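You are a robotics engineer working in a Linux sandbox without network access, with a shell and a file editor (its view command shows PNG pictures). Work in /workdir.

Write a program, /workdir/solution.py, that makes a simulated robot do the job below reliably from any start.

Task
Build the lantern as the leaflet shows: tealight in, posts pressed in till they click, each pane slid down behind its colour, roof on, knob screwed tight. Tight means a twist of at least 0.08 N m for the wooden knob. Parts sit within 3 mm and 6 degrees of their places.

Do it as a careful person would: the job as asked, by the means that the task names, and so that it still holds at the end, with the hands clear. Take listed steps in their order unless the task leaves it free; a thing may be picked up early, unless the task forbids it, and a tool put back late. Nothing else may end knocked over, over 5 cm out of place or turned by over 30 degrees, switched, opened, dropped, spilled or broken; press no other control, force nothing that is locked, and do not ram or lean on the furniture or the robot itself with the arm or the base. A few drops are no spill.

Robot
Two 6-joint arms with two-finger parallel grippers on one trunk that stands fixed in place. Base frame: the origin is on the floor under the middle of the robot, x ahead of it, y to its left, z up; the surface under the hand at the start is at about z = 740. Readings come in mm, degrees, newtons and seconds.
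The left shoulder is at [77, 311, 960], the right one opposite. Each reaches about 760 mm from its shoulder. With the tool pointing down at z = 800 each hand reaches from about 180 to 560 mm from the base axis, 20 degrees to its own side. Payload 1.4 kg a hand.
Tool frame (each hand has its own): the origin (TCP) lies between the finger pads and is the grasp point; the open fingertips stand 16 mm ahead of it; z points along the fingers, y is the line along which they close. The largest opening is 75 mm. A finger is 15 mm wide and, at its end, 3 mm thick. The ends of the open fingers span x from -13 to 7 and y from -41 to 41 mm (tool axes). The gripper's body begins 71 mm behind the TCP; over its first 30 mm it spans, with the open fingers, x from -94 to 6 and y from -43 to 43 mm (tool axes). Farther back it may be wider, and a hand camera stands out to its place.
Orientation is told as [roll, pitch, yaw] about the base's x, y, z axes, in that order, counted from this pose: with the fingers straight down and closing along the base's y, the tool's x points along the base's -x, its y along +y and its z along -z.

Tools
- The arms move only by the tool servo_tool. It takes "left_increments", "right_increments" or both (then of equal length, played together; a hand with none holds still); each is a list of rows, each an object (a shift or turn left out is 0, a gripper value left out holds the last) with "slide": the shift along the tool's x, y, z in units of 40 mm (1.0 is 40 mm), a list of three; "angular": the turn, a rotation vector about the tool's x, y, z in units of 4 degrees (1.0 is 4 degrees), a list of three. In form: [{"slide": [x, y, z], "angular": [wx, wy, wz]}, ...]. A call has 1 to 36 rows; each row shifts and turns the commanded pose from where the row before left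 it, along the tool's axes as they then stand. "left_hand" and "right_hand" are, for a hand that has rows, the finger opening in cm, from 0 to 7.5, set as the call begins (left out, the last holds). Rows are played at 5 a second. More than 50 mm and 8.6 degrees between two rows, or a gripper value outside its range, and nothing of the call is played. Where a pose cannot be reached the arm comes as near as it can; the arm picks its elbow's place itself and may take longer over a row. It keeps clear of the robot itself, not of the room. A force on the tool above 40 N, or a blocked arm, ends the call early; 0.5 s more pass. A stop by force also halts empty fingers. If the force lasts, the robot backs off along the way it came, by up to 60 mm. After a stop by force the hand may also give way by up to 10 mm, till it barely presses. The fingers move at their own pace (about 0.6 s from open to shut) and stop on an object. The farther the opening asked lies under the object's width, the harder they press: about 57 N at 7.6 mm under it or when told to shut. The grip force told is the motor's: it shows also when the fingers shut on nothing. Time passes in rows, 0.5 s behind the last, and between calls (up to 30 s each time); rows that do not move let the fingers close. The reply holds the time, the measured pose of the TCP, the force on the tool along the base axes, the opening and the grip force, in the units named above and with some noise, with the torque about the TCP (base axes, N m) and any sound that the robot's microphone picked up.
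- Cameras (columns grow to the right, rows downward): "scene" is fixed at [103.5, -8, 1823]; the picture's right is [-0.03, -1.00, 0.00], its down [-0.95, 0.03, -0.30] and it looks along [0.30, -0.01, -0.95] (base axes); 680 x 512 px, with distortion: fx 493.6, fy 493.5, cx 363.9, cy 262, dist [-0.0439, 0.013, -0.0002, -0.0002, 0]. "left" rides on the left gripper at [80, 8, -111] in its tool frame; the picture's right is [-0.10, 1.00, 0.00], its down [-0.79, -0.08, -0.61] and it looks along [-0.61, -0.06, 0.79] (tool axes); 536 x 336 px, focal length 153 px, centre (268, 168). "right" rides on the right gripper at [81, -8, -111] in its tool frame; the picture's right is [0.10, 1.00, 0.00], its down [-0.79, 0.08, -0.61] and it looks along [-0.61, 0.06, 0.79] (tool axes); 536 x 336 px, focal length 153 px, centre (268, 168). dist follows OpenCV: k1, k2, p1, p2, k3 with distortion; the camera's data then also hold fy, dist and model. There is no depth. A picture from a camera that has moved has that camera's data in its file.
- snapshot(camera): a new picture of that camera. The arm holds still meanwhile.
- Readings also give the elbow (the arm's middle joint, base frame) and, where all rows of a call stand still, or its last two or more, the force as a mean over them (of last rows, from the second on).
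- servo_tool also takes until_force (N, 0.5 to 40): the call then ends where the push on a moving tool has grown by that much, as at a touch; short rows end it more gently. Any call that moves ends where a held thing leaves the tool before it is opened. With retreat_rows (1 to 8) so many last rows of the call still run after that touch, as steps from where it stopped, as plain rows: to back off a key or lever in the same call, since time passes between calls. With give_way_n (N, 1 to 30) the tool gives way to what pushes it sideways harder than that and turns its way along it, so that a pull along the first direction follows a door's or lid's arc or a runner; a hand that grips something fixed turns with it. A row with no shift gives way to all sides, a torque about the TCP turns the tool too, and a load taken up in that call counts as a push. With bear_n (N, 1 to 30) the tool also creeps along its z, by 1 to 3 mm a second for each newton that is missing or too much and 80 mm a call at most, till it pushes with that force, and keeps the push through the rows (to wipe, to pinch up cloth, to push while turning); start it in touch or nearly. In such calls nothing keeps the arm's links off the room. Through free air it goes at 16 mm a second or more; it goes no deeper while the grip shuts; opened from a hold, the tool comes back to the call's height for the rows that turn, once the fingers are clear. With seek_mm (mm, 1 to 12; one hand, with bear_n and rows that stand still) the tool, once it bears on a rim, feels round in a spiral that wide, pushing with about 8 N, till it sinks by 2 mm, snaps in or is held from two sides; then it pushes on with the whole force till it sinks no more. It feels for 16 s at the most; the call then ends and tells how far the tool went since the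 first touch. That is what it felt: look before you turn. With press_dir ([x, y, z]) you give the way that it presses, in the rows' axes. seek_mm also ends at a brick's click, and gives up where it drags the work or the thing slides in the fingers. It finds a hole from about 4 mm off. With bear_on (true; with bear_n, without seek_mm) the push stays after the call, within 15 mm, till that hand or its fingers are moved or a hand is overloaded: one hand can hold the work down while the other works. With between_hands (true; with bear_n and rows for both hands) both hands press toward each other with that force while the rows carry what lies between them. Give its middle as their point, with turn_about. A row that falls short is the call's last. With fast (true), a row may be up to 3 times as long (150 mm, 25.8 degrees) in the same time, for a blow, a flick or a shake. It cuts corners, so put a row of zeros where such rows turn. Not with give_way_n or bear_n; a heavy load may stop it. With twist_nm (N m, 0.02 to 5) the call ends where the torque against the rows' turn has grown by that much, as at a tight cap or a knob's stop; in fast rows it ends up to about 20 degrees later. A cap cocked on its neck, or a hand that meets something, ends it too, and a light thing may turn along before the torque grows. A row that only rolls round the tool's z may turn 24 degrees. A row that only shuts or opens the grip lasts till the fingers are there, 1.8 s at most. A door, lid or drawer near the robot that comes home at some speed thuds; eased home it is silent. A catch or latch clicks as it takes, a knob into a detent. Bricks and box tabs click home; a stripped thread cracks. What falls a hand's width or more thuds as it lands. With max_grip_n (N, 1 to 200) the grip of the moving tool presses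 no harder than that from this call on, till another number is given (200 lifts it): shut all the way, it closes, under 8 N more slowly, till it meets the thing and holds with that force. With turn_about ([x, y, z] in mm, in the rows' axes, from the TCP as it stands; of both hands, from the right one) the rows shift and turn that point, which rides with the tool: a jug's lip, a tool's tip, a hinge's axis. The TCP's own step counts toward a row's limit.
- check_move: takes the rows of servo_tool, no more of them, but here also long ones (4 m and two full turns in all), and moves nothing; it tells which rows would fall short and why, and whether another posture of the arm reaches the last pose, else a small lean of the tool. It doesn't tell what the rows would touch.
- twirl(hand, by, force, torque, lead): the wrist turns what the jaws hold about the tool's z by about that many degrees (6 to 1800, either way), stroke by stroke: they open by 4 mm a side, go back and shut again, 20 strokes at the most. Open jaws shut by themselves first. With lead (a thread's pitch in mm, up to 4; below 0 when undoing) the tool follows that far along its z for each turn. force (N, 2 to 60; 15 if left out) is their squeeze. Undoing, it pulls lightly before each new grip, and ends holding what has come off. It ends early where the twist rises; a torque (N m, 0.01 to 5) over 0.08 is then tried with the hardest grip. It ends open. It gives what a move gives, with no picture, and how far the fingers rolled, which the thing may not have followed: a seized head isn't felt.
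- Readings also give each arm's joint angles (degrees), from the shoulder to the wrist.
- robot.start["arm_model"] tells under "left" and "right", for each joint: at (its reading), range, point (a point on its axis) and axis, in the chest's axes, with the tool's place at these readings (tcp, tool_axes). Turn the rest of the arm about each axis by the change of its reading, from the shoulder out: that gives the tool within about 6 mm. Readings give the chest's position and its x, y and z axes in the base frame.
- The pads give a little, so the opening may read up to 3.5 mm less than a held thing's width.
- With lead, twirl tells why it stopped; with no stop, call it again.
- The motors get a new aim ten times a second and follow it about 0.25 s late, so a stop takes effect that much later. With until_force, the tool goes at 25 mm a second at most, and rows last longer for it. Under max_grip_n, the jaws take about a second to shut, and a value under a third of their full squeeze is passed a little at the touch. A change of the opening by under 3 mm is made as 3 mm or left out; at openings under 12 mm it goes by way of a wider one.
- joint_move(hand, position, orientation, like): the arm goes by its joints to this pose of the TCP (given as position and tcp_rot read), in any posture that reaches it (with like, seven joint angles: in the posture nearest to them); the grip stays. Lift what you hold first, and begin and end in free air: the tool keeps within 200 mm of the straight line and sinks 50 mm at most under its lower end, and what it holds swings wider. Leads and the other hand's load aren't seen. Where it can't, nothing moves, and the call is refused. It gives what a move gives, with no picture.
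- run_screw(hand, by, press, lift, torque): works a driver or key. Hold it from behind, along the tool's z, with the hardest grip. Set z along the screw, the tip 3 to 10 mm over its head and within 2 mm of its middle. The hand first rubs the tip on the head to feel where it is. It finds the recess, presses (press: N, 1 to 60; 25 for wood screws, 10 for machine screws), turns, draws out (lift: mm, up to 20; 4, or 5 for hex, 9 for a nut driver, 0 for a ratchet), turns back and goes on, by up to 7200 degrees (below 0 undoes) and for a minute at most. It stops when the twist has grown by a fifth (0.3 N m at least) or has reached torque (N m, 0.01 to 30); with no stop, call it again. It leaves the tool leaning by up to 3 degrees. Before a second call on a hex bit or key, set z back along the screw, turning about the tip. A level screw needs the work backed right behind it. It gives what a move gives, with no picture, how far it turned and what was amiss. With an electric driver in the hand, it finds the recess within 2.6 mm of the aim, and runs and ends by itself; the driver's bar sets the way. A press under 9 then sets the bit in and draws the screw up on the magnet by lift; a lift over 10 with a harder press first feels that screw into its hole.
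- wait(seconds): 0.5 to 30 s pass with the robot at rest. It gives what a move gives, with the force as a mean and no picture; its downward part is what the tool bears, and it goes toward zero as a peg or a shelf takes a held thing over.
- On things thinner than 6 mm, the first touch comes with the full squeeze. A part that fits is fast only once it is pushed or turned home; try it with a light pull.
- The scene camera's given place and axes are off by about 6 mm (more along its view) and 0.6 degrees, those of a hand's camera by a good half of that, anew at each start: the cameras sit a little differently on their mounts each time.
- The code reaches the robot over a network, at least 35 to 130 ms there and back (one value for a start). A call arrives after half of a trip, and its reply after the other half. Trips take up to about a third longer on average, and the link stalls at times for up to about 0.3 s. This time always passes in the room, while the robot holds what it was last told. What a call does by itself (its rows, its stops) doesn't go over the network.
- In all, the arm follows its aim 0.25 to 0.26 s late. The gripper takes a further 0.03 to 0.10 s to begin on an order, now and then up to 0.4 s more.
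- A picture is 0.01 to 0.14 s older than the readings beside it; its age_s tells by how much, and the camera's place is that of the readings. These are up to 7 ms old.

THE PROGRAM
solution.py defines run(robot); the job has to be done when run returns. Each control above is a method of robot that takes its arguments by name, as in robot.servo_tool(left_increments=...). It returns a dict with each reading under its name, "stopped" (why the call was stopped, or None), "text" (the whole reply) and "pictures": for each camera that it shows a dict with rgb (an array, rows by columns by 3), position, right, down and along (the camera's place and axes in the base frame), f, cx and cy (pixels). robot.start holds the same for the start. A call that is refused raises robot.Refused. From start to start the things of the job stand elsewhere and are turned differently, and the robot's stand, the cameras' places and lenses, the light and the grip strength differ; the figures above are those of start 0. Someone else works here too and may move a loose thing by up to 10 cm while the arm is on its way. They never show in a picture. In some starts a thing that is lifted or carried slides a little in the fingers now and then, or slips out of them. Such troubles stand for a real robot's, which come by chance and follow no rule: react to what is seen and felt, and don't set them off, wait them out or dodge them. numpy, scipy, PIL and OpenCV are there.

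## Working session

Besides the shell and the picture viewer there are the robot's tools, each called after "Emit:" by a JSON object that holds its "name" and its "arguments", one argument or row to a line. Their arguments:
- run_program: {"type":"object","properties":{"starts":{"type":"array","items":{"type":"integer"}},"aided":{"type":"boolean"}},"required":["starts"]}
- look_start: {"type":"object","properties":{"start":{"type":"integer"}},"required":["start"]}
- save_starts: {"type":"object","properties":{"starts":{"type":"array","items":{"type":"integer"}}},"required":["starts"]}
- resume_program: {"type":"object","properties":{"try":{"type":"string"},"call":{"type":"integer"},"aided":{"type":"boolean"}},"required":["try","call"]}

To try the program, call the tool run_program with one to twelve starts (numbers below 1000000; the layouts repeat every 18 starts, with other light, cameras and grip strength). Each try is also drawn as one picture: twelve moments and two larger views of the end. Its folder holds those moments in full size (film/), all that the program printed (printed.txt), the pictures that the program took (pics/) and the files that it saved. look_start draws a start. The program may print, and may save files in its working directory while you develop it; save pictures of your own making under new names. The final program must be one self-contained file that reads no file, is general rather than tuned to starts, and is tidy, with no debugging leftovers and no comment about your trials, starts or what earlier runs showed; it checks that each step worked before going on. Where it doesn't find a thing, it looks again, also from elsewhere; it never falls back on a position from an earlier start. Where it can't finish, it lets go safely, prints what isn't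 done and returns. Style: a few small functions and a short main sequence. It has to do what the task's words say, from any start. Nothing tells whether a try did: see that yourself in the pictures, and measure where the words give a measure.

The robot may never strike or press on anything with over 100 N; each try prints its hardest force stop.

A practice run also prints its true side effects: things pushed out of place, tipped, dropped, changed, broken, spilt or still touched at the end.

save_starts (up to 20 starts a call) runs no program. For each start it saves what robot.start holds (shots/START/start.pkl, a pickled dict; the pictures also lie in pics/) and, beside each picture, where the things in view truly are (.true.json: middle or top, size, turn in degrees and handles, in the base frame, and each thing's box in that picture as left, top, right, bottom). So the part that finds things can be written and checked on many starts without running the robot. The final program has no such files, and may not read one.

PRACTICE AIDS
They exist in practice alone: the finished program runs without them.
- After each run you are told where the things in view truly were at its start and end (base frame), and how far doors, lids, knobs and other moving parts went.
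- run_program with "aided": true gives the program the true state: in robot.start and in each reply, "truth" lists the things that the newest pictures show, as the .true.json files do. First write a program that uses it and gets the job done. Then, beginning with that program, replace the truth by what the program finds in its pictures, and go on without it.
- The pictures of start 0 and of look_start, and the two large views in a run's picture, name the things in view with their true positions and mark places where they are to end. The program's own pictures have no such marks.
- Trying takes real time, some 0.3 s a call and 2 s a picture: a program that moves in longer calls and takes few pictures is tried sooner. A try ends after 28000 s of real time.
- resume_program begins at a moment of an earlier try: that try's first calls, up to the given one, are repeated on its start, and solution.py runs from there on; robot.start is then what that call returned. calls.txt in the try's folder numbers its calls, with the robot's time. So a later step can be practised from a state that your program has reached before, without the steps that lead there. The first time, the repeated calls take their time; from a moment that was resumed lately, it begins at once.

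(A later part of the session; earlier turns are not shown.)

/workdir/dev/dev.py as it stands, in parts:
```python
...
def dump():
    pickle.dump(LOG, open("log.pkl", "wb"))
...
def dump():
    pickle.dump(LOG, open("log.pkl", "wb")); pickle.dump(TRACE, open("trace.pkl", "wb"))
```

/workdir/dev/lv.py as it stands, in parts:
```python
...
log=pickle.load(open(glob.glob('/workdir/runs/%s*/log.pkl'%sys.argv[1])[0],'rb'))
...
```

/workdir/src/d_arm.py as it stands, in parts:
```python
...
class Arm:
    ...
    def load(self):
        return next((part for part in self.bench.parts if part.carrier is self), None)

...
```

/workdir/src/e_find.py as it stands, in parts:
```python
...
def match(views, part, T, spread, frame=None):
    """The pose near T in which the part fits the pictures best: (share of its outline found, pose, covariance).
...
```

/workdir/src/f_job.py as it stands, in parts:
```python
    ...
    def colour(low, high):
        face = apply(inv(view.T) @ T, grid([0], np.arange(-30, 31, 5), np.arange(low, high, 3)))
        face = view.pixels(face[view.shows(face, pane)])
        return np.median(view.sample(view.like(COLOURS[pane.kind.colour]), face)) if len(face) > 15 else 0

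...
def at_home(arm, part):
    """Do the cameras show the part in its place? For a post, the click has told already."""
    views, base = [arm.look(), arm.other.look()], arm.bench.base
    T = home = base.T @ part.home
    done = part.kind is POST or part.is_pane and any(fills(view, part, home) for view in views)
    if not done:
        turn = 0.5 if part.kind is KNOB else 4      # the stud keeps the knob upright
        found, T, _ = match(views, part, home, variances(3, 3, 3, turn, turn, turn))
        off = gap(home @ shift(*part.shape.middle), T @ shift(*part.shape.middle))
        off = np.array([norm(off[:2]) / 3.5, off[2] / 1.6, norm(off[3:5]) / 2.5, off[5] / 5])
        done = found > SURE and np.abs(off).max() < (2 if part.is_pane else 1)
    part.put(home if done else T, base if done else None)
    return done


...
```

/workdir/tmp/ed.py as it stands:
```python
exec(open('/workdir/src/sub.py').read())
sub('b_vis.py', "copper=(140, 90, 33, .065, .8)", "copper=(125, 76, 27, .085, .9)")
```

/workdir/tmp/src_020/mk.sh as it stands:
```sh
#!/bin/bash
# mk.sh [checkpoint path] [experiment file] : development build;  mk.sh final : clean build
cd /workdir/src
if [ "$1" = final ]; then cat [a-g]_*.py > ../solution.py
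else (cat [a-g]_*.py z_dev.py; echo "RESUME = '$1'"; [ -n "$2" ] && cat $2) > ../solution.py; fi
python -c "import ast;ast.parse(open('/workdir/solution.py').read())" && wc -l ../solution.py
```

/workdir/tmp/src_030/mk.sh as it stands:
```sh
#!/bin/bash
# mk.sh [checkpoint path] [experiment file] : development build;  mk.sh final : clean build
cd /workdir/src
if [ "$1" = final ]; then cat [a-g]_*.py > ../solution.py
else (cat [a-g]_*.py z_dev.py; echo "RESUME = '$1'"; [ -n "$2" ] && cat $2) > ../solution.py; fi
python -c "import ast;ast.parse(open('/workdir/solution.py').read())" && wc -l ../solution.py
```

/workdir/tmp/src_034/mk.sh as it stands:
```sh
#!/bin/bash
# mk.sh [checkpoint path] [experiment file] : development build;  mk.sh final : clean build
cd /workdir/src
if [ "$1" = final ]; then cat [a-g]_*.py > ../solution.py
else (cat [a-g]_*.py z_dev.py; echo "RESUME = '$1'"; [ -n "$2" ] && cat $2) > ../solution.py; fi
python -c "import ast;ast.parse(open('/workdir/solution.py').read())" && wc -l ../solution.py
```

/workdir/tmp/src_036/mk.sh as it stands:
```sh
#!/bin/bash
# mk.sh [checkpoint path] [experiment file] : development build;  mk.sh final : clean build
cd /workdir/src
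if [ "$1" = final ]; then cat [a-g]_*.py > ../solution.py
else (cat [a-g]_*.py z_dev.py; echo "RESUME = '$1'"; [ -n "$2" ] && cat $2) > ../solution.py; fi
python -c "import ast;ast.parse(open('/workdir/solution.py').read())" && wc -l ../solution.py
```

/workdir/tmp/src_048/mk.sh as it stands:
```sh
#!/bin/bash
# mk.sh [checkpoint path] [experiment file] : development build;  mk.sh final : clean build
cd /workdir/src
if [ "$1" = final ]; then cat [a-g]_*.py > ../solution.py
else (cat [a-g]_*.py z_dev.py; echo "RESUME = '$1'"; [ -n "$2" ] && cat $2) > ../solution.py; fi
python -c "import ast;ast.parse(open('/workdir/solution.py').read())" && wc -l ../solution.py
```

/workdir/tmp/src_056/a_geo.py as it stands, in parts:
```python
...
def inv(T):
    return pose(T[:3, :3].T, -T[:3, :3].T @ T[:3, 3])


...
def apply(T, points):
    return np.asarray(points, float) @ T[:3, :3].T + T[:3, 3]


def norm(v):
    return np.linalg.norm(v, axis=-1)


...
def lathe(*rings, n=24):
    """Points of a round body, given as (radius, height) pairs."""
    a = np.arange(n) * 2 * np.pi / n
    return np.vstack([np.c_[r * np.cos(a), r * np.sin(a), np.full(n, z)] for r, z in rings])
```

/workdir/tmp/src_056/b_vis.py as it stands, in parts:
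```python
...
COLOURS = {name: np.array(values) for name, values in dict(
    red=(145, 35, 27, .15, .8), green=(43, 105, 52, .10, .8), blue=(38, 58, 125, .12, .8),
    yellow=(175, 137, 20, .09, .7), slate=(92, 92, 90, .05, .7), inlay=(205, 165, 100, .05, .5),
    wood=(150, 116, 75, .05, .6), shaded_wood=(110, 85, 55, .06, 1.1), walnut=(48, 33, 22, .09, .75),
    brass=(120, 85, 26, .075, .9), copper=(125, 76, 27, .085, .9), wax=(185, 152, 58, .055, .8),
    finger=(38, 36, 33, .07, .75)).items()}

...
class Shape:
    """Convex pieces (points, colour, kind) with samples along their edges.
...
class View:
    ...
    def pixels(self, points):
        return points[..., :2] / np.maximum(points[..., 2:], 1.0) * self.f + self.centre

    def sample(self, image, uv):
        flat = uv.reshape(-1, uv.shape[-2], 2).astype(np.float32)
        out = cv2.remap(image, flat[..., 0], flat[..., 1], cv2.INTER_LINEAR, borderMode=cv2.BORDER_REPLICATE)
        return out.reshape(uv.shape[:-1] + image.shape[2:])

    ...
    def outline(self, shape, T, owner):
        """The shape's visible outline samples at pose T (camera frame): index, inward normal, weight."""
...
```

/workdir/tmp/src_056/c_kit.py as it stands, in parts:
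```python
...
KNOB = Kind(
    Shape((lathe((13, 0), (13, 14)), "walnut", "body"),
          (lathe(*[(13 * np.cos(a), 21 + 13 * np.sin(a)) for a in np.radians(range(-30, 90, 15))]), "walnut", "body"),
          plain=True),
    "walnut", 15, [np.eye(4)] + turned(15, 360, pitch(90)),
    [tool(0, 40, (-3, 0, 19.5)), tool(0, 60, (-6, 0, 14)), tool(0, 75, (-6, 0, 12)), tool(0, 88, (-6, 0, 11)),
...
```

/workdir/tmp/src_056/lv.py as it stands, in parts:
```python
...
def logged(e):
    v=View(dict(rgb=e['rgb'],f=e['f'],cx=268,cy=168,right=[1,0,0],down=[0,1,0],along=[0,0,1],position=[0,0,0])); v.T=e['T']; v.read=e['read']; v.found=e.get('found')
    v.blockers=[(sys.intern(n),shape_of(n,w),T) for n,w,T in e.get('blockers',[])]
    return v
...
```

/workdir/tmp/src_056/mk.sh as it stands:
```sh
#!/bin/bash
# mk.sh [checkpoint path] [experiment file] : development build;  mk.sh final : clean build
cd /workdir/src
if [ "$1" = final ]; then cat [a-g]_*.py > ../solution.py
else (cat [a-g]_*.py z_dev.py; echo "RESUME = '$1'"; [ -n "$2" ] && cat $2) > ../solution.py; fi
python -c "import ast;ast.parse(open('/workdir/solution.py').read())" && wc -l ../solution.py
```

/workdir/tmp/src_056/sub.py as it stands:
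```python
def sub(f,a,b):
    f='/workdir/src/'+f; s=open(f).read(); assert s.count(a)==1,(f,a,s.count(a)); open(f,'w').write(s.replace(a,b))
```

View /workdir/runs/057_start115/film.png

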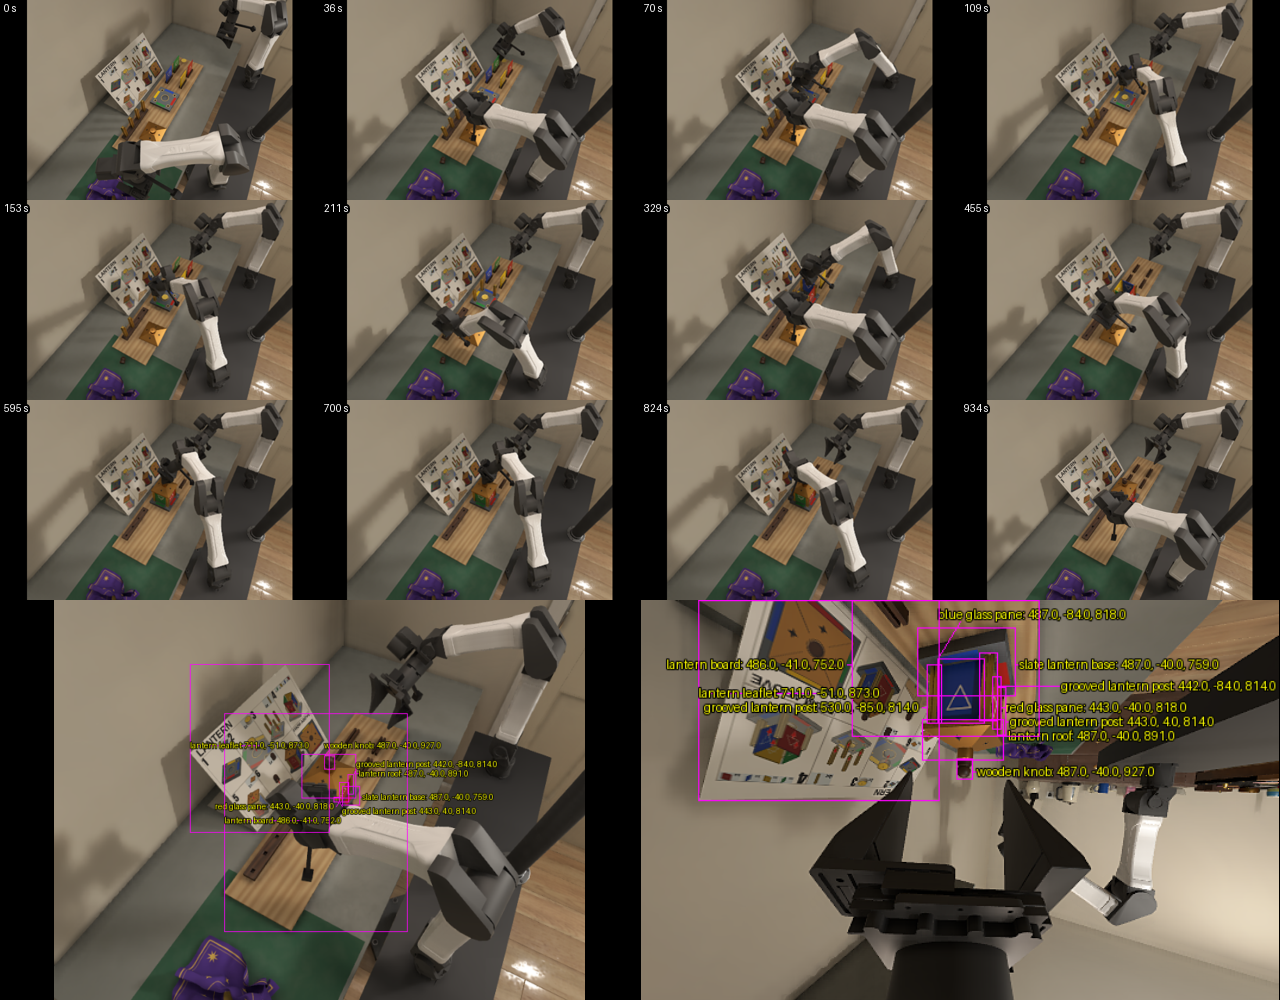

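```bash
cd /workdir; sed -n '/===== knob/,$p' runs/057_start56/printed.txt | grep -v "stroke\|fingers\|settled" | cut -c1-190 | awk 'NR<60 || /at_home|again|plan|spot/'; echo; sed -n '/===== roof/,/===== knob/p' runs/057_start200/printed.txt | grep -v "sink\|settled" | cut -c1-190 | head -60
```

```text
[437 464s] ===== knob 10
[437 464s]     swing lack 0.51 2 [  3.3  22.4 174.4]
[438 466s]     swing l [  2.5  23.7 212.9] yaw 1 lean 50 lag [-0.7  1.4 -1.5]
[439 469s]     swing l [-30.8 339.3 119.5] yaw 0 lean 11 lag [ 1.8 -0.   2.3]
[440 469s]     look l 118 0.77 jump [-0.6  0.1  0.3 -0.   0.1 -0. ] base [ 0.6 -0.9 -0.2]
[440 469s]    spot knob 118 False None [33.7 29.1 35.  28.4 29.3 33.4]
[441 471s]     swing l [-43.3 441.4 119. ] yaw 0 lean 10 lag [-0.5  2.   1.7]
[442 471s]     look l 119 0.65 jump [ 0.3  0.6 -0.4  0.1  0.2 -0.1] base [ 0.5 -0.8 -0.2]
[442 471s]    spot knob 119 True [ 20.2 371.1 -20.1  -0.1  -0.1  -0. ] [60.3 55.7 51.1 62.8 68.  45.4]
[443 474s]     swing l [ 34.5 367.4  38.5] yaw -0 lean 10 lag [-1.3  0.7  1.5]
[444 474s]     look l 120 0.80 jump [-0.1 -2.2  0.1  0.1 -0.   0.3] base [ 0.3 -0.6 -0. ]
[444 474s]    spot knob 120 True [ 20.5 370.9 -20.2  -0.3  -0.7   1. ] [87.1 53.3 52.3 48.8 49.7 47.9 87.2]
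[444 474s]   plan knob 3.1 yaw -14 lean 41 -> yaw 15 lean 40 cpu 38
[446 479s]     swing l [ 15.8 373.   33.5] yaw -13 lean 40 lag [-1.5  1.3 -1.6]
[447 479s]     look l 121 0.56 jump [ 0.1 -1.2 -0.3 -0.   0.1 -0.1] base [ 0.3 -0.5 -0. ]
[447 479s]      confirm knob [121] 0.47 (0.47 0.48) moved [ 0.  -0.1 -0.6 -0.1  0.2 -0.1] | est [ 20.3 370.8  -4. ] true [ 20. 370.  -3.] tilt 0
[449 480s]     look l 122 0.61 jump [-0.4 -0.2 -0.2  0.   0.  -0.1] base [ 0.2 -0.5 -0. ]
[449 480s]      confirm knob [122] 0.46 (0.46 0.45) moved [-0.4  0.1  0.1  0.  -0.1 -0. ] | est [ 19.9 370.9  -3.9] true [ 20. 370.  -3.] tilt 0
[451 482s]     look l 123 0.61 jump [ 0.3  1.1  0.1  0.1  0.1 -0.1] base [ 0.2 -0.3  0. ]
[451 482s]      confirm knob [123] 0.33 (0.33 0.32) moved [-0.2 -0.3  0.3 -0.1  0.  -0.4] | est [ 19.6 370.7  -3.6] true [ 20. 370.  -3.] tilt 0
the knob is not where it was; trying again
[454 487s]     swing l [-22.4 369.4 133.1] yaw -0 lean 10 lag [ 0.4 -1.  -0.2]
[455 487s]     look l 124 0.80 jump [-0.2  0.   0.2  0.   0.  -0. ] base [ 0.6 -0.3  0. ]
[455 487s]    spot knob 124 True [ 21.2 370.6 -20.6  -0.1  -0.8 -14. ] [74.  48.1 42.2 68.8 41.7 41.3 74.5 74.4]
[456 489s]     swing l [ 36.7 364.9  37.7] yaw -0 lean 10 lag [ 0.  -1.5  1.2]
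[457 489s]     look l 125 0.84 jump [ 0.1  1.3  0.8  0.1  0.  -0.2] base [ 0.3 -0.   0.2]
[457 489s]    spot knob 125 True [ 21.2 370.6 -20.5   0.1  -0.7 -12.6] [87.7 59.2 59.8 66.8 64.6 54.2 88.8]
[457 489s]   plan knob 3.2 yaw 2 lean 41 -> yaw 15 lean 40 cpu 41
[459 495s]     swing l [ 17.  370.6  34. ] yaw 2 lean 40 lag [-0.9  0.2 -1. ]
[460 495s]     look l 126 0.82 jump [ 0.4 -0.5  0.3  0.   0.   0.1] base [ 0.4 -0.   0.2]
[460 495s]      confirm knob [126] 0.45 (0.45 0.44) moved [ 0.1  1.  -0.8 -0.1  0.   0.2] | est [ 21.1 371.6  -4.6] true [ 20. 370.  -3.] tilt 0
[462 496s]     look l 127 0.84 jump [-0.5  0.2 -0.3  0.  -0.  -0. ] base [ 0.2 -0.   0.3]
[462 496s]      confirm knob [127] 0.56 (0.56 0.57) moved [-0.3  0.1  0.3 -0.  -0.  -0.1] | est [ 20.7 371.6  -4.3] true [ 20. 370.  -3.] tilt 0
[464 497s]     look l 128 0.79 jump [ 0.1 -0.1  0.3 -0.   0.  -0. ] base [ 0.2 -0.   0.3]
[464 497s]      confirm knob [128] 0.31 (0.31 0.34) moved [-0.2 -0.   0.6  0.  -0.1  0. ] | est [ 20.5 371.6  -3.7] true [ 20. 370.  -3.] tilt 0
the knob is not where it was; trying again
[467 502s]     swing l [-23.2 372.1 132.6] yaw 0 lean 10 lag [-1.2  1.1 -0.3]
[468 502s]     look l 129 0.80 jump [ 0.1  0.1  0.1 -0.   0.  -0.1] base [ 0.4 -0.1  0.2]
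[468 502s]    spot knob 129 True [ 21.4 370.5 -20.6  -0.1  -1.    2.3] [37.5 28.9 50.2 39.1 65.8 34.7 66.2 66.3]
[469 505s]     swing l [ 33.8 365.5  38.5] yaw -0 lean 10 lag [-2.9 -0.7  2. ]
[470 505s]     look l 130 0.84 jump [ 0.1  0.5  0.5  0.   0.  -0.1] base [0.3 0.1 0.4]
[470 505s]    spot knob 130 True [ 21.3 370.6 -20.6  -0.1  -0.9   2.7] [89.2 61.9 60.3 69.4 63.5 45.3 90.3]
[470 505s]   plan knob 3.2 yaw -12 lean 41 -> yaw 15 lean 40 cpu 44
[472 510s]     swing l [ 16.5 371.9  33.8] yaw -12 lean 40 lag [-1.5  0.7 -1.1]
[473 510s]     look l 131 0.63 jump [ 0.1 -0.2  0.3 -0.1  0.   0. ] base [0.3 0.2 0.4]
[473 510s]      confirm knob [131] 0.56 (0.56 0.55) moved [-0.1  0.1 -0.6 -0.2  0.1  0.1] | est [ 20.9 370.7  -4.4] true [ 20. 370.  -3.] tilt 0
[475 511s]     look l 132 0.63 jump [-0.3  0.4 -0.3  0.1 -0.  -0.1] base [0.3 0.3 0.4]
[475 511s]      confirm knob [132] 0.42 (0.42 0.41) moved [-0.2 -0.2  0.2 -0.1  0.   0.1] | est [ 20.7 370.5  -4.3] true [ 20. 370.  -3.] tilt 0
[477 513s]     look l 133 0.58 jump [ 0.2  0.6  0.1  0.   0.  -0.1] base [0.2 0.5 0.4]
[477 513s]      confirm knob [133] 0.37 (0.37 0.37) moved [-0.2 -0.3  0.5 -0.  -0.2 -0.1] | est [ 20.5 370.2  -3.8] true [ 20. 370.  -3.] tilt 0
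the knob is not where it was; trying again
[480 518s]     swing l [-22.2 371.  131.3] yaw -0 lean 10 lag [-0.3  1.1 -1.7]
[481 518s]     look l 134 0.81 jump [-0.3 -0.2  0.1  0.  -0.   0.1] base [0.6 0.2 0.1]
[481 518s]    spot knob 134 True [ 21.  370.8 -21.   -0.1  -0.8 -12.2] [41.3 27.1 33.7 31.5 31.7 32.9 61.8 61.7]
[482 520s]     swing l [ 36.  368.2  37.2] yaw -0 lean 10 lag [-0.5  1.7  1.2]
[483 520s]     look l 135 0.84 jump [ 0.1  0.3  0.3  0.   0.  -0.1] base [0.4 0.4 0.3]
[483 520s]    spot knob 135 True [ 21.4 370.7 -20.9  -0.1  -0.6 -13.2] [19.2 31.7 40.3 31.  21.9 83.9 84.8]
[483 520s]   plan knob 3.4 yaw -13 lean 41 -> yaw 15 lean 40 cpu 47
[485 526s]     swing l [ 15.7 371.3  33.3] yaw -13 lean 40 lag [-2.5 -0.1 -1.2]
[645 915s]      at_home knob [161, 162] 0.68 () moved [ 1.2  3.3  0.3 -0.   0.   0. ] | est [  2.3   1.4 158.1] true [  2.  -1. 158.] tilt 0
the knob does not sit in its place; trying again
[649 920s]    spot knob 163 True [  1.2  -0.7 141.1  -0.5   0.1  -0.5] [31.  21.9 33.8 24.9 23.9 26.2 63.1  0.7]
[651 922s]    spot knob 164 True [ -1.3  -0.5 141.9  -0.6   0.6  -0.2] [29.7 41.4 30.5 32.8 32.1 41.3 68.3]
[651 922s]   plan knob 2.9 yaw -60 lean 40 -> yaw 15 lean 40 cpu 56
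[678 950s]      at_home knob [171, 172] 0.69 () moved [ 0.6  1.7  0.1  0.  -0.   0. ] | est [  1.6   0.3 157.9] true [  2.  -1. 158.] tilt 0

[393 420s] ===== roof 9
[394 425s]     swing l [-27.3 341.7 113.6] yaw -0 lean 10 lag [-1.3 -0.7  0.3]
[395 425s]     look l 102 0.84 jump [-1.3  0.  -0.4  0.2  0.1 -0.2] base [ 0.1 -0.3  0.2]
[395 425s]    spot roof 102 True [-50.9 224.4 -19.2  -0.7  -0.   28.7] [69.4 69.  67.7 57.2 42.3 39.1]
[396 427s]     swing l [-47.8 221.   79.8] yaw -0 lean 10 lag [ 1.6 -3.5 -0.5]
[397 427s]     look l 103 0.75 jump [-0.3 -0.4  0.1  0.   0.1  0.1] base [ 0.3 -0.2  0. ]
[397 427s]    spot roof 103 True [-50.6 224.9 -18.2   0.3  -0.1  28.7] [73.6 73.6 71.3 49.5 64.5  9.2 73.4]
[397 427s]   plan roof 1.0 yaw 29 lean 50 -> yaw 0 lean 50 cpu 30
[397 427s]     swing lack 0.22 2 [-45.4 219.9  56.1]
[398 429s]     swing l [-45.1 217.4  94.1] yaw 18 lean 36 lag [ 0.3 -2.5 -2. ]
[399 431s]     swing l [-55.3 221.5  60. ] yaw 28 lean 50 lag [-1.2 -1.2 -1.8]
[400 431s]     look l 104 0.77 jump [-0.5  1.7 -0.3  0.1  0.1 -0.2] base [ 0.2 -0.5  0.2]
[400 431s]      confirm roof [104] 0.56 (0.56 0.61) moved [-1.9 -0.  -0.6  0.3 -0.2  0.3] | est [-52.5 224.7   9.7] true [-51. 224.   8.] tilt 0
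[402 432s]     look l 105 0.72 jump [-0.1  0.5 -0.6  0.1 -0.1 -0.1] base [ 0.1 -0.9  0.3]
[402 432s]      confirm roof [105] 0.63 (0.63 0.64) moved [-0.6  0.1 -0.   0.1 -0.2  0. ] | est [-53.  224.8   9.7] true [-51. 224.   8.] tilt 0
[404 433s]     look l 106 0.65 jump [ 0.4 -0.2 -0.5  0.1 -0.1  0.1] base [ 0.1 -1.   0.4]
[404 433s]      confirm roof [106] 0.73 (0.73 0.70) moved [-0.4  0.3 -0.   0.3 -0.   0.3] | est [-53.4 225.1   9.7] true [-51. 224.   8.] tilt 0
[406 436s]     fingers l 0 -> 28.8 56.3
[407 438s]    !! stopped in row 5 (left hand): the held thing left the tool; the commanded pose is now the measured one []
the left arm met something; trying again
[408 440s]     fingers l 0 -> 0.0 40.1
[411 444s]     swing l [-90.1 225.2 177.9] yaw 0 lean 10 lag [-1.2 -1.2  0.6]
[412 444s]     look l 107 0.77 jump [ 0.3 -0.1 -0.6 -0.1 -0.  -0.1] base [ 0.2 -0.6  0.3]
[412 444s]    spot roof 107 True [-54.2 225.1 -18.4  -0.    0.1  25.9] [73.5 73.6 66.5 67.8 17.9 13.7 22.1 73.6]
[413 447s]     swing l [-51.1 224.1  84. ] yaw 0 lean 10 lag [ 1.4 -0.9  3. ]
[414 447s]     look l 108 0.76 jump [-0.4 -0.5 -0.2 -0.  -0.1  0.1] base [ 0.3 -0.2  0.1]
[414 447s]    spot roof 108 True [-54.2 225.5 -18.    0.3   0.   25.8] [74.7 74.7 68.7 71.5  9.5 47.1 74.8]
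[414 447s]   plan roof 1.0 yaw 26 lean 50 -> yaw 0 lean 50 cpu 33
[414 447s]     swing lack 0.14 2 [-47.1 221.4  57.6]
[415 449s]     swing l [-47.  220.3  96.9] yaw 15 lean 34 lag [ 0.  -1.1 -0.6]
[416 451s]     swing l [-58.  222.7  60.1] yaw 25 lean 50 lag [-0.2 -0.8 -1.8]
[417 451s]     look l 109 0.70 jump [ 0.6  0.2  0.  -0.1  0.2  0.1] base [ 0.2 -0.3  0.2]
[417 451s]      confirm roof [109] 0.60 (0.60 0.62) moved [-1.9 -0.6 -0.4 -0.1 -0.4  0.1] | est [-56.  224.7  10.1] true [-54. 224.   8.] tilt 0
[419 452s]     look l 110 0.71 jump [-0.5  0.2 -0.1  0.  -0.2 -0.1] base [ 0.  -0.7  0.3]
[419 452s]      confirm roof [110] 0.62 (0.62 0.66) moved [-0.5  0.4 -0.6 -0.  -0.1 -0.2] | est [-56.5 225.    9.6] true [-54. 224.   8.] tilt 0
[421 453s]     look l 111 0.59 jump [ 0.5 -0.1 -0.2  0.1 -0.   0. ] base [-0.1 -0.8  0.3]
[421 453s]      confirm roof [111] 0.71 (0.71 0.71) moved [-0.5  0.6  0.2  0.2 -0.3 -0.1] | est [-57.1 225.6   9.8] true [-54. 224.   8.] tilt 0
[425 458s]     fingers l 0 -> 28.8 57.3
[427 459s]     look l 112 0.60 jump [ 0.1  0.2  0.2 -0.   0.  -0. ] base [-0.2 -0.8  0.5]
[427 459s]      watch roof [112] 0.65 (0.65 0.64) moved [-0.7 -0.1  0.3 -0.   0.3  0.1] | est [-60.8 224.9  42.6] true [-59. 225.  41.] tilt 1
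[427 459s]     swing lack 1.39 2 [ -2.9  78.5 129.4]
[427 459s]     swing lack 1.12 3 [ -7.2 111.4 140.6]
[427 459s]     swing lack 0.51 3 [ -6.6 123.7 153.1]
[427 459s]     swing lack 0.83 3 [-46.9 103.4 146.7]
[427 459s]     swing lack 0.36 3 [-36.7 130.  153.9]
[428 462s]     swing l [ -5.  128.3 175.5] yaw 9 lean 49 lag [-2.2 -0.2 -3.9]
[429 463s]     swing l [ -5.8  -0.2 170. ] yaw -0 lean 50 lag [-2.5  0.6 -4. ]
[430 463s]     look l 113 0.85 jump [-0.  -0.8 -1.   0.2  0.1  0. ] base [-0.2 -0.8  0.5]
[431 463s]     look r 114 0.78 jump [-0.   0.   0.1  0.  -0.   0. ] base [ 0.1 -1.   0.2]
[431 463s]      watch roof [113, 114] 0.70 (0.70 0.69) moved [ 0.4 -0.1 -0.5 -0.1  0.5  0.2] | est [ -5.   -1.  154.7] true [ -4.  -1. 154.] tilt 1
[433 465s]     look l 115 0.88 jump [ 0.3 -0.1  0.   0.  -0.   0. ] base [ 0.1 -1.   0.2]
[434 465s]     look r 116 0.77 jump [-0.  -0.   0.1 -0.   0.   0. ] base [ 0.3 -1.1  0.1]
[434 465s]      watch roof [115, 116] 0.72 (0.72 0.72) moved [-0.1 -0.1  0.2 -0.1  0.2  0.1] | est [ -4.9  -0.2 133.5] true [ -4.  -1. 132.] tilt 1
[446 479s]     fingers l 55 -> 54.7 0.0
[448 480s]     look l 117 0.86 jump [-0.   0.3  0.3 -0.1 -0.  -0. ] base [ 0.3 -1.1  0.1]
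[449 480s]     look r 118 0.79 jump [ 0. -0.  0.  0.  0.  0.] base [ 0.4 -1.4  0. ]
[449 480s]      at_home roof [117, 118] 0.63 () moved [0.  0.5 0.2 0.3 0.2 0.4] | est [  0.4  -0.9 122.7] true [  1.  -1. 122.] tilt 0
[449 480s] ===== knob 10
```

```bash
cd /workdir; CROP=45 python src/lv.py 057_start56 4 4 121 122 123 127 128 132 133 134
```

```text
(no output)
```

View /workdir/tmp/a.png

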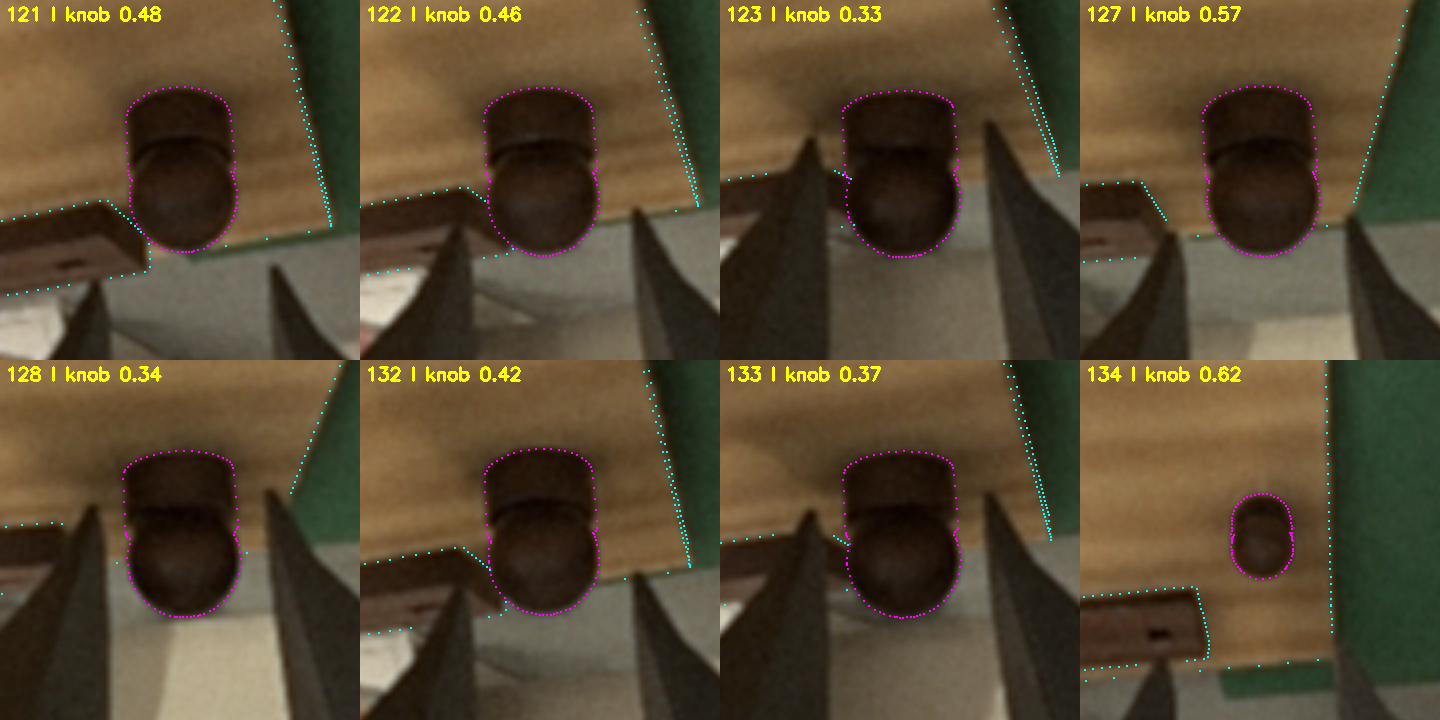

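```bash
cd /workdir; cat src/lv.py; cat tmp/knobs.py
```

```text
"""lv.py RUN scale cols idx...  : logged pictures with the fitted outlines"""
import sys, pickle, glob
exec(''.join(open(f).read() for f in sorted(glob.glob('/workdir/src/[a-g]_*.py'))))
np.set_printoptions(precision=1,suppress=True,linewidth=200)
def kind_of(name):
    return PANES[name.split()[0]] if 'pane' in name else dict(tealight=TEALIGHT,post=POST,roof=ROOF,knob=KNOB)[name]
SIDES=['yellow','green','red','blue']; BASE=base_shape(SIDES)
def shape_of(name,width=None):
    return hand_shape(round(width)) if name in('left','right') else BOARD if name=='board' else BASE if name=='base' else kind_of(name).shape
def loadlog(run): return pickle.load(open(glob.glob('/workdir/runs/%s*/log.pkl'%run)[0],'rb'))
def logged(e):
    v=View(dict(rgb=e['rgb'],f=e['f'],cx=268,cy=168,right=[1,0,0],down=[0,1,0],along=[0,0,1],position=[0,0,0])); v.T=e['T']; v.read=e['read']; v.found=e.get('found')
    v.blockers=[(sys.intern(n),shape_of(n,w),T) for n,w,T in e.get('blockers',[])]
    return v
def canvas(view, sc=3):
    return cv2.resize(view.rgb.clip(0, 255).astype(np.uint8), None, fx=sc, fy=sc, interpolation=cv2.INTER_CUBIC)
def draw(im, view, shape, T, owner=None, col=(255, 0, 255)):
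    sc = im.shape[1] / view.rgb.shape[1]
    index, normal, weight = view.outline(shape, T, owner)
    for u in view.pixels(apply(T, shape.point[index])):
        x, y = np.round((u + .5) * sc - 1).astype(int)
        im[max(y, 0):y + 2, max(x, 0):x + 2] = col
    return im
def save(ims,cols=1,name='a'):
    ims=list(ims)
    while len(ims)%cols: ims.append(ims[0]*0)
    cv2.imwrite(f'/workdir/tmp/{name}.png',np.vstack([np.hstack(ims[i:i+cols]) for i in range(0,len(ims),cols)])[...,::-1])
def render(e,i,sc,crop=None,marks=True):
    v=logged(e); im=canvas(v,sc)
    if marks:
        for n,s,T in v.blockers:
            if n in('board','base'): draw(im,v,s,T,n,(0,255,255))
    txt=''
    if e['marks']:
        m=max(e['marks'],key=lambda m:m['found']); v.blockers=[b for b in v.blockers if b[0]!=m['name'] or b[0]=='post' and norm(b[2][:3,3]-(inv(v.T)@m['T0'])[:3,3])>15]
        if marks: draw(im,v,shape_of(m['name']),inv(v.T)@m['T'],None)
        txt='%s %.2f'%(m['name'],m['found'])
    if crop:
        c=v.pixels(apply(inv(v.T)@m['T'],shape_of(m['name']).middle)) if e['marks'] else np.array([268,168])
        x,y=(np.clip(c,[crop,crop],[536-crop,336-crop])*sc).astype(int); r=int(crop*sc); im=np.ascontiguousarray(im[y-r:y+r,x-r:x+r])
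    cv2.putText(im,'%d %s %s'%(i,e['side'][0],txt),(5,20),0,.6,(255,255,0),2)
    return im
if __name__=='__main__' and sys.argv[0].endswith('lv.py'):
    import os
    log=loadlog(sys.argv[1]); crop=int(os.environ.get('CROP',0))
    save([render(log[int(i)],int(i),float(sys.argv[2]),crop,not os.environ.get('RAW')) for i in sys.argv[4:]],int(sys.argv[3]))
import glob,re,numpy as np
np.set_printoptions(precision=1,suppress=True,linewidth=200)
def vec(s): return np.array(s.split(),float)
for f in sorted(glob.glob('/workdir/runs/04*/printed.txt')):
    txt=open(f).read()
    if '===== knob' not in txt: continue
    txt=txt[txt.index('===== knob'):]
    L=txt.split('\n'); w=None; out=[]; last=None; plan=''
    for l in L:
        m=re.search(r'plan knob .* -> (.*) cpu',l)
        if m: plan=m.group(1)
        m=re.search(r'watch knob \[\d+, \d+\] (\S+).*est \[(.*?)\] true \[(.*?)\] tilt (\d+)',l)
        if m: w=(m.group(1),vec(m.group(2))-vec(m.group(3)),m.group(4))
        if ' sink [' in l: last=l
        elif last:
            z=vec(re.search(r'sink \[(.*?)\]',last).group(1)); lag=vec(re.search(r'lag \[(.*?)\]',last).group(1))
            if w: out.append((w,z,lag[2],'stroke' in l))
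            last=None
    ref=[vec(a)-vec(b) for a,b in re.findall(r'at_home (?:knob).*est \[(.*?)\] true \[(.*?)\]',txt)]
    for w,z,lag,ok in out: print(f.split('/')[3].ljust(13),plan.ljust(16),w[0],'err',str(w[1]-(ref[-1] if ref else 0)).ljust(17),'tilt',w[2],'sink',str(z).ljust(17),lag,ok)
```

```bash
cd /workdir; cat > tmp/kcol.py <<'EOF'
import sys,re,os
sys.argv=['x']
exec(open('/workdir/src/lv.py').read())
OUT=[]
for d in sorted(glob.glob('/workdir/runs/04[0-79]*')+glob.glob('/workdir/runs/05[67]*')):
    if not os.path.exists(d+'/log.pkl'): continue
    try: log=pickle.load(open(d+'/log.pkl','rb'))
    except Exception: continue
    if not log or not log[0].get('truth'): continue
    b0=None
    for e in log:
        for t in e['truth'] or []:
            if t['name']=='lantern board' and b0 is None: b0=np.array([*t['centre'][:2],769.])
            if t['name']=='blue glass pane' and b0 is None and t['centre'][2]<800: b0=np.array(t['centre'])-[57,-160,29]
    for i,e in enumerate(log):
        ms=[m for m in e['marks'] if m['name']=='knob']
        if not ms or 'blockers' not in e: continue
        tr=[np.array(t['centre'])-b0 for t in e['truth'] if t['name']=='wooden knob']
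        OUT.append(dict(run=os.path.basename(d),i=i,e={k:v for k,v in e.items() if k not in('truth',)},marks=ms,true=tr[0] if tr else None))
pickle.dump(OUT,open('/workdir/tmp/kcol.pkl','wb'))
print(len(OUT), len({o['run'] for o in OUT}))
from collections import Counter
print(Counter(o['marks'][0]['caller'] for o in OUT))
EOF
python tmp/kcol.py; ls -la tmp/kcol.pkl; grep -h "confirm knob" runs/04*/printed.txt runs/05[67]*/printed.txt | awk '{print $6}' | sort -n | awk '{a[NR]=$1} END{for(i=1;i<=60;i++) printf "%s ", a[i]; print "\n", NR, a[int(NR/2)]}'
```

```text
1356 79
Counter({'<genexpr>': 735, 'spot': 531, 'at_home': 90})
-rw-r--r-- 1 agent agent 741414636 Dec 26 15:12 tmp/kcol.pkl
0.01 0.02 0.16 0.19 0.21 0.22 0.24 0.24 0.24 0.27 0.28 0.31 0.31 0.33 0.33 0.35 0.35 0.36 0.36 0.36 0.37 0.37 0.37 0.37 0.38 0.39 0.39 0.39 0.40 0.40 0.40 0.41 0.41 0.42 0.42 0.42 0.43 0.43 0.43 0.44 0.44 0.44 0.44 0.44 0.44 0.45 0.46 0.46 0.47 0.47 0.47 0.48 0.49 0.49 0.49 0.49 0.49 0.49 0.51 0.51 
 286 0.75
```

```bash
cd /workdir; cat > tmp/kcol2.py <<'EOF'
import sys,re,os
ARGS=sys.argv[1:]
sys.argv=['x']
exec(open('/workdir/src/lv.py').read())
np.set_printoptions(precision=2)
D=pickle.load(open('/workdir/tmp/kcol.pkl','rb'))
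class P: pass
rows=[]
for o in D:
    if o['true'] is None: continue
    v=logged(o['e']); m=max(o['marks'],key=lambda m:m['found'])
    if norm(apply(m['T'],KNOB.shape.middle)-o['true'])>6: continue
    v.blockers=[b for b in v.blockers if b[0]!='knob']
    T=inv(v.T)@m['T']; index,normal,w=v.outline(KNOB.shape,T,None)
    if len(index)<10: continue
    uv=v.pixels(apply(T,KNOB.shape.point[index]))+2.5*normal
    c=np.median(v.sample(v.rgb,uv),0)
    rows.append((*c,m['found'],m['caller']=='spot',norm(T[:3,3])))
R=np.array(rows,float); print(len(R))
tot=R[:,:3].sum(1)+15
for name,sel in (('spot',R[:,4]==1),('near',(R[:,4]==0)&(R[:,5]<190)),('far',(R[:,4]==0)&(R[:,5]>=190))):
    print(name,sel.sum(),'total pct',np.percentile(tot[sel],[0,2,10,50,90,98,100]),'median',np.median(R[sel,:3],0))
    hue=norm((R[sel,:3]+5)/tot[sel,None]-(COLOURS['walnut'][:3]+5)/118); print('   hue',np.percentile(hue,[50,90,98,100]))
for lo,hi in ((0,45),(45,55),(55,65),(65,80),(80,100),(100,200)):
    s=(tot>=lo)&(tot<hi)
    if s.any(): print(lo,hi,s.sum(),np.median(R[s,:3],0),np.percentile(R[s,3],[0,10,50]))
EOF
python tmp/kcol2.py
```

```text
867
spot 182 total pct [ 62.16  79.01 100.11 122.15 138.3  148.14 164.34] median [50.86 34.26 21.04]
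   hue [0.02 0.03 0.05 0.07]
near 521 total pct [ 42.3   58.12  69.68 100.3  129.33 142.57 154.97] median [40.76 27.85 17.06]
   hue [0.02 0.05 0.07 0.1 ]
far 164 total pct [ 55.21  74.73  81.62 118.06 164.21 189.45 214.12] median [47.4  34.16 22.34]
   hue [0.03 0.06 0.08 0.11]
0 45 2 [14.89  8.78  4.96] [0.45 0.45 0.47]
45 55 3 [18.51 11.69  5.94] [0.56 0.57 0.63]
55 65 27 [22.6  14.44  7.84] [0.44 0.54 0.64]
65 80 87 [28.43 19.25 11.  ] [0.33 0.53 0.7 ]
80 100 206 [36.35 25.06 14.87] [0.39 0.53 0.72]
100 200 540 [50.3  34.36 21.61] [0.32 0.68 0.82]
```

```bash
cd /workdir; cat > tmp/kcol3.py <<'EOF'
import sys,re,os
ARGS=sys.argv[1:]
sys.argv=['x']
exec(open('/workdir/src/lv.py').read())
np.set_printoptions(precision=2)
cv2.setNumThreads(1)
D=pickle.load(open('/workdir/tmp/kcol.pkl','rb'))
class P: shape=KNOB.shape
for spec in ARGS:
    KNOB.shape.colour[:]=eval(spec)
    R=[]
    for o in D:
        if o['true'] is None: continue
        v=logged(o['e']); v.blockers=[b for b in v.blockers if b[0]!='knob']
        c=o['marks'][0]['caller']
        for m in (o['marks'] if c=='spot' else o['marks'][:1]):
            d0=norm(apply(m['T'],KNOB.shape.middle)-o['true'])
            if c=='spot' and (d0>6 or m['found']<max(x['found'] for x in o['marks'])) and (d0<25 or m['found']<.2): continue
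            f,T,_=match([v],P,m['T0'],m['spread'],m['frame'])
            e=apply(T,KNOB.shape.middle)-o['true']
            R.append((c=='spot',norm(apply(inv(v.T)@T,KNOB.shape.middle)),norm(e),f,d0,m['frame'] is None and c!='at_home'))
    R=np.array(R,float); print(spec)
    for name,s in (('spot true',(R[:,0]==1)&(R[:,4]<6)),('spot false',(R[:,0]==1)&(R[:,4]>25)),('confirm',(R[:,0]==0)&(R[:,5]==1)&(R[:,4]<7)),('watch near',(R[:,0]==0)&(R[:,5]==0)&(R[:,1]<190)&(R[:,4]<7)),('watch far',(R[:,0]==0)&(R[:,5]==0)&(R[:,1]>=190)&(R[:,4]<7))):
        print('  ',name.ljust(11),s.sum(),np.percentile(R[s,3],[0,2,10,50,90,98,100]),'below .4: %.3f'%np.mean(R[s,3]<.4),'err',np.percentile(R[s,2],[50,90]),flush=True)
EOF
export OMP_NUM_THREADS=1 OPENBLAS_NUM_THREADS=1
(timeout 560 python tmp/kcol3.py "(48,33,22,.09,.75)" "(40,27,17,.09,.9)" > tmp/k1.txt &  timeout 560 python tmp/kcol3.py "(36,24,15,.10,1.0)" "(44,30,19,.11,1.1)" > tmp/k2.txt; wait); cat tmp/k1.txt tmp/k2.txt
```

```text
(48,33,22,.09,.75)
   spot true   182 [0.26 0.49 0.74 0.86 0.9  0.91 0.92] below .4: 0.005 err [1.3  2.71]
   spot false  2214 [0.14 0.21 0.26 0.38 0.63 0.73 0.83] below .4: 0.540 err [788.78 880.21]
   confirm     274 [0.3  0.4  0.52 0.78 0.89 0.92 0.92] below .4: 0.022 err [1.54 2.58]
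   watch near  270 [0.36 0.46 0.53 0.69 0.81 0.86 0.88] below .4: 0.004 err [1.75 3.62]
   watch far   151 [0.   0.08 0.34 0.64 0.8  0.82 0.83] below .4: 0.113 err [1.06 2.43]
(40,27,17,.09,.9)
   spot true   182 [0.43 0.53 0.76 0.86 0.9  0.91 0.92] below .4: 0.000 err [1.3  2.71]
   spot false  2214 [0.13 0.21 0.26 0.39 0.64 0.74 0.83] below .4: 0.515 err [788.38 879.95]
   confirm     274 [0.38 0.47 0.62 0.82 0.89 0.92 0.92] below .4: 0.011 err [1.55 2.56]
   watch near  270 [0.45 0.54 0.62 0.75 0.83 0.87 0.89] below .4: 0.000 err [1.76 3.66]
   watch far   151 [0.   0.08 0.39 0.66 0.8  0.82 0.84] below .4: 0.106 err [1.05 2.43]
(36,24,15,.10,1.0)
   spot true   182 [0.43 0.52 0.77 0.86 0.9  0.91 0.92] below .4: 0.000 err [1.3  2.71]
   spot false  2214 [0.13 0.21 0.27 0.4  0.65 0.74 0.83] below .4: 0.504 err [788.87 879.98]
   confirm     274 [0.43 0.51 0.66 0.83 0.9  0.92 0.92] below .4: 0.000 err [1.55 2.56]
   watch near  270 [0.46 0.6  0.69 0.77 0.84 0.87 0.89] below .4: 0.000 err [1.76 3.65]
   watch far   151 [0.   0.08 0.39 0.65 0.8  0.83 0.84] below .4: 0.106 err [1.05 2.43]
(44,30,19,.11,1.1)
   spot true   182 [0.34 0.48 0.73 0.86 0.9  0.91 0.92] below .4: 0.011 err [1.3 2.7]
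   spot false  2214 [0.12 0.2  0.26 0.39 0.64 0.74 0.84] below .4: 0.528 err [789.66 879.96]
   confirm     274 [0.39 0.47 0.6  0.8  0.89 0.92 0.92] below .4: 0.004 err [1.54 2.57]
   watch near  270 [0.43 0.57 0.64 0.76 0.83 0.87 0.89] below .4: 0.000 err [1.75 3.64]
   watch far   151 [0.   0.08 0.39 0.66 0.8  0.83 0.84] below .4: 0.106 err [1.07 2.43]
```

```bash
cd /workdir; cat > /tmp/e.py <<'EOF'
exec(open('/workdir/src/sub.py').read())
sub('b_vis.py', '''    wood=(150, 116, 75, .05, .6), shaded_wood=(110, 85, 55, .06, 1.1), walnut=(48, 33, 22, .09, .75),
''', '''    wood=(150, 116, 75, .05, .6), shaded_wood=(110, 85, 55, .06, 1.1),
    walnut=(48, 33, 22, .09, .75), shaded_walnut=(36, 24, 15, .10, 1.0),
''')
sub('c_kit.py', '''    Shape((lathe((13, 0), (13, 14)), "walnut", "body"),
          (lathe(*[(13 * np.cos(a), 21 + 13 * np.sin(a)) for a in np.radians(range(-30, 90, 15))]), "walnut", "body"),
          plain=True),
''', '''    Shape((lathe((13, 0), (13, 14)), "shaded_walnut", "body"),
          (lathe(*[(13 * np.cos(a), 21 + 13 * np.sin(a)) for a in np.radians(range(-30, 90, 15))]),
           "shaded_walnut", "body"), plain=True),
''')
sub('f_job.py', '''        turn = 0.5 if part.kind is KNOB else 4      # the stud keeps the knob upright
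''', '''        turn, slack = (0.5, 5) if part.kind is KNOB else (4, 3.5)       # the stud keeps the knob upright and centred
''')
sub('f_job.py', 'norm(off[:2]) / 3.5,', 'norm(off[:2]) / slack,')
EOF
python /tmp/e.py
cat > tmp/conf.py <<'EOF'
import glob,re,numpy as np,collections
np.set_printoptions(precision=2,suppress=True,linewidth=200)
S=collections.defaultdict(list); T=collections.Counter(); n=0
for f in sorted(glob.glob('/workdir/runs/04[0-7]*/printed.txt')+glob.glob('/workdir/runs/05[67]*/printed.txt')):
    txt=open(f).read(); n+=1
    for m in re.finditer(r'(confirm|watch|at_home) (\w+)[ \w]* \[[\d, ]+\] (\d\.\d\d) .*est \[(.*?)\] true \[(.*?)\]',txt):
        d=np.linalg.norm(np.array(m[4].split(),float)-np.array(m[5].split(),float))
        if d<8: S[m[1],m[2]].append(float(m[3]))
    for m in re.finditer(r'^(.*); trying again',txt,re.M): T[m[1]]+=1
for k in sorted(S): print(k,len(S[k]),np.percentile(S[k],[0,1,5,50]),'%.3f'%np.mean(np.array(S[k])<.4))
print(n); [print(v,k) for k,v in T.most_common()]
EOF
python tmp/conf.py
```

```text
('at_home', 'knob') 43 [0.66 0.66 0.66 0.73] 0.000
('at_home', 'roof') 48 [0.6  0.6  0.61 0.65] 0.000
('at_home', 'tealight') 86 [0.82 0.84 0.85 0.92] 0.000
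('confirm', 'knob') 235 [0.31 0.37 0.47 0.78] 0.017
('confirm', 'post') 880 [0.11 0.18 0.4  0.84] 0.050
('confirm', 'roof') 147 [0.49 0.49 0.54 0.66] 0.000
('confirm', 'tealight') 273 [0.58 0.61 0.67 0.83] 0.000
('watch', 'blue') 96 [0.52 0.58 0.61 0.65] 0.000
('watch', 'green') 99 [0.56 0.6  0.62 0.67] 0.000
('watch', 'knob') 219 [0.36 0.44 0.51 0.7 ] 0.005
('watch', 'post') 864 [0.06 0.16 0.51 0.69] 0.020
('watch', 'red') 102 [0.57 0.59 0.65 0.68] 0.000
('watch', 'roof') 144 [0.52 0.54 0.58 0.68] 0.000
('watch', 'tealight') 346 [0.34 0.53 0.59 0.74] 0.003
('watch', 'yellow') 112 [0.6  0.61 0.64 0.68] 0.000
79
49 the post is not where it was
47 no grip takes the post to its place
39 dropped on purpose
30 the knob is not where it was
10 the tealight does not sit in its place
8 no grip takes the knob to its place
5 the right arm met something
5 the left arm cannot reach its aim
4 the post is not in the fingers
4 the tealight does not go into its place
3 the post does not go into its place
2 the green pane sits askew in the fingers
2 the left arm met something
2 the knob is not in the fingers
1 the knob is not on its stud
1 the roof is not where it was
1 the post sits askew in the fingers
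1 the right arm cannot reach its aim
1 the knob does not go into its place
1 the knob does not sit in its place
```

```bash
cd /workdir/src; ./mk.sh; awk 'length>120' [a-g]_*.py
```

```text
1527 ../solution.py
```

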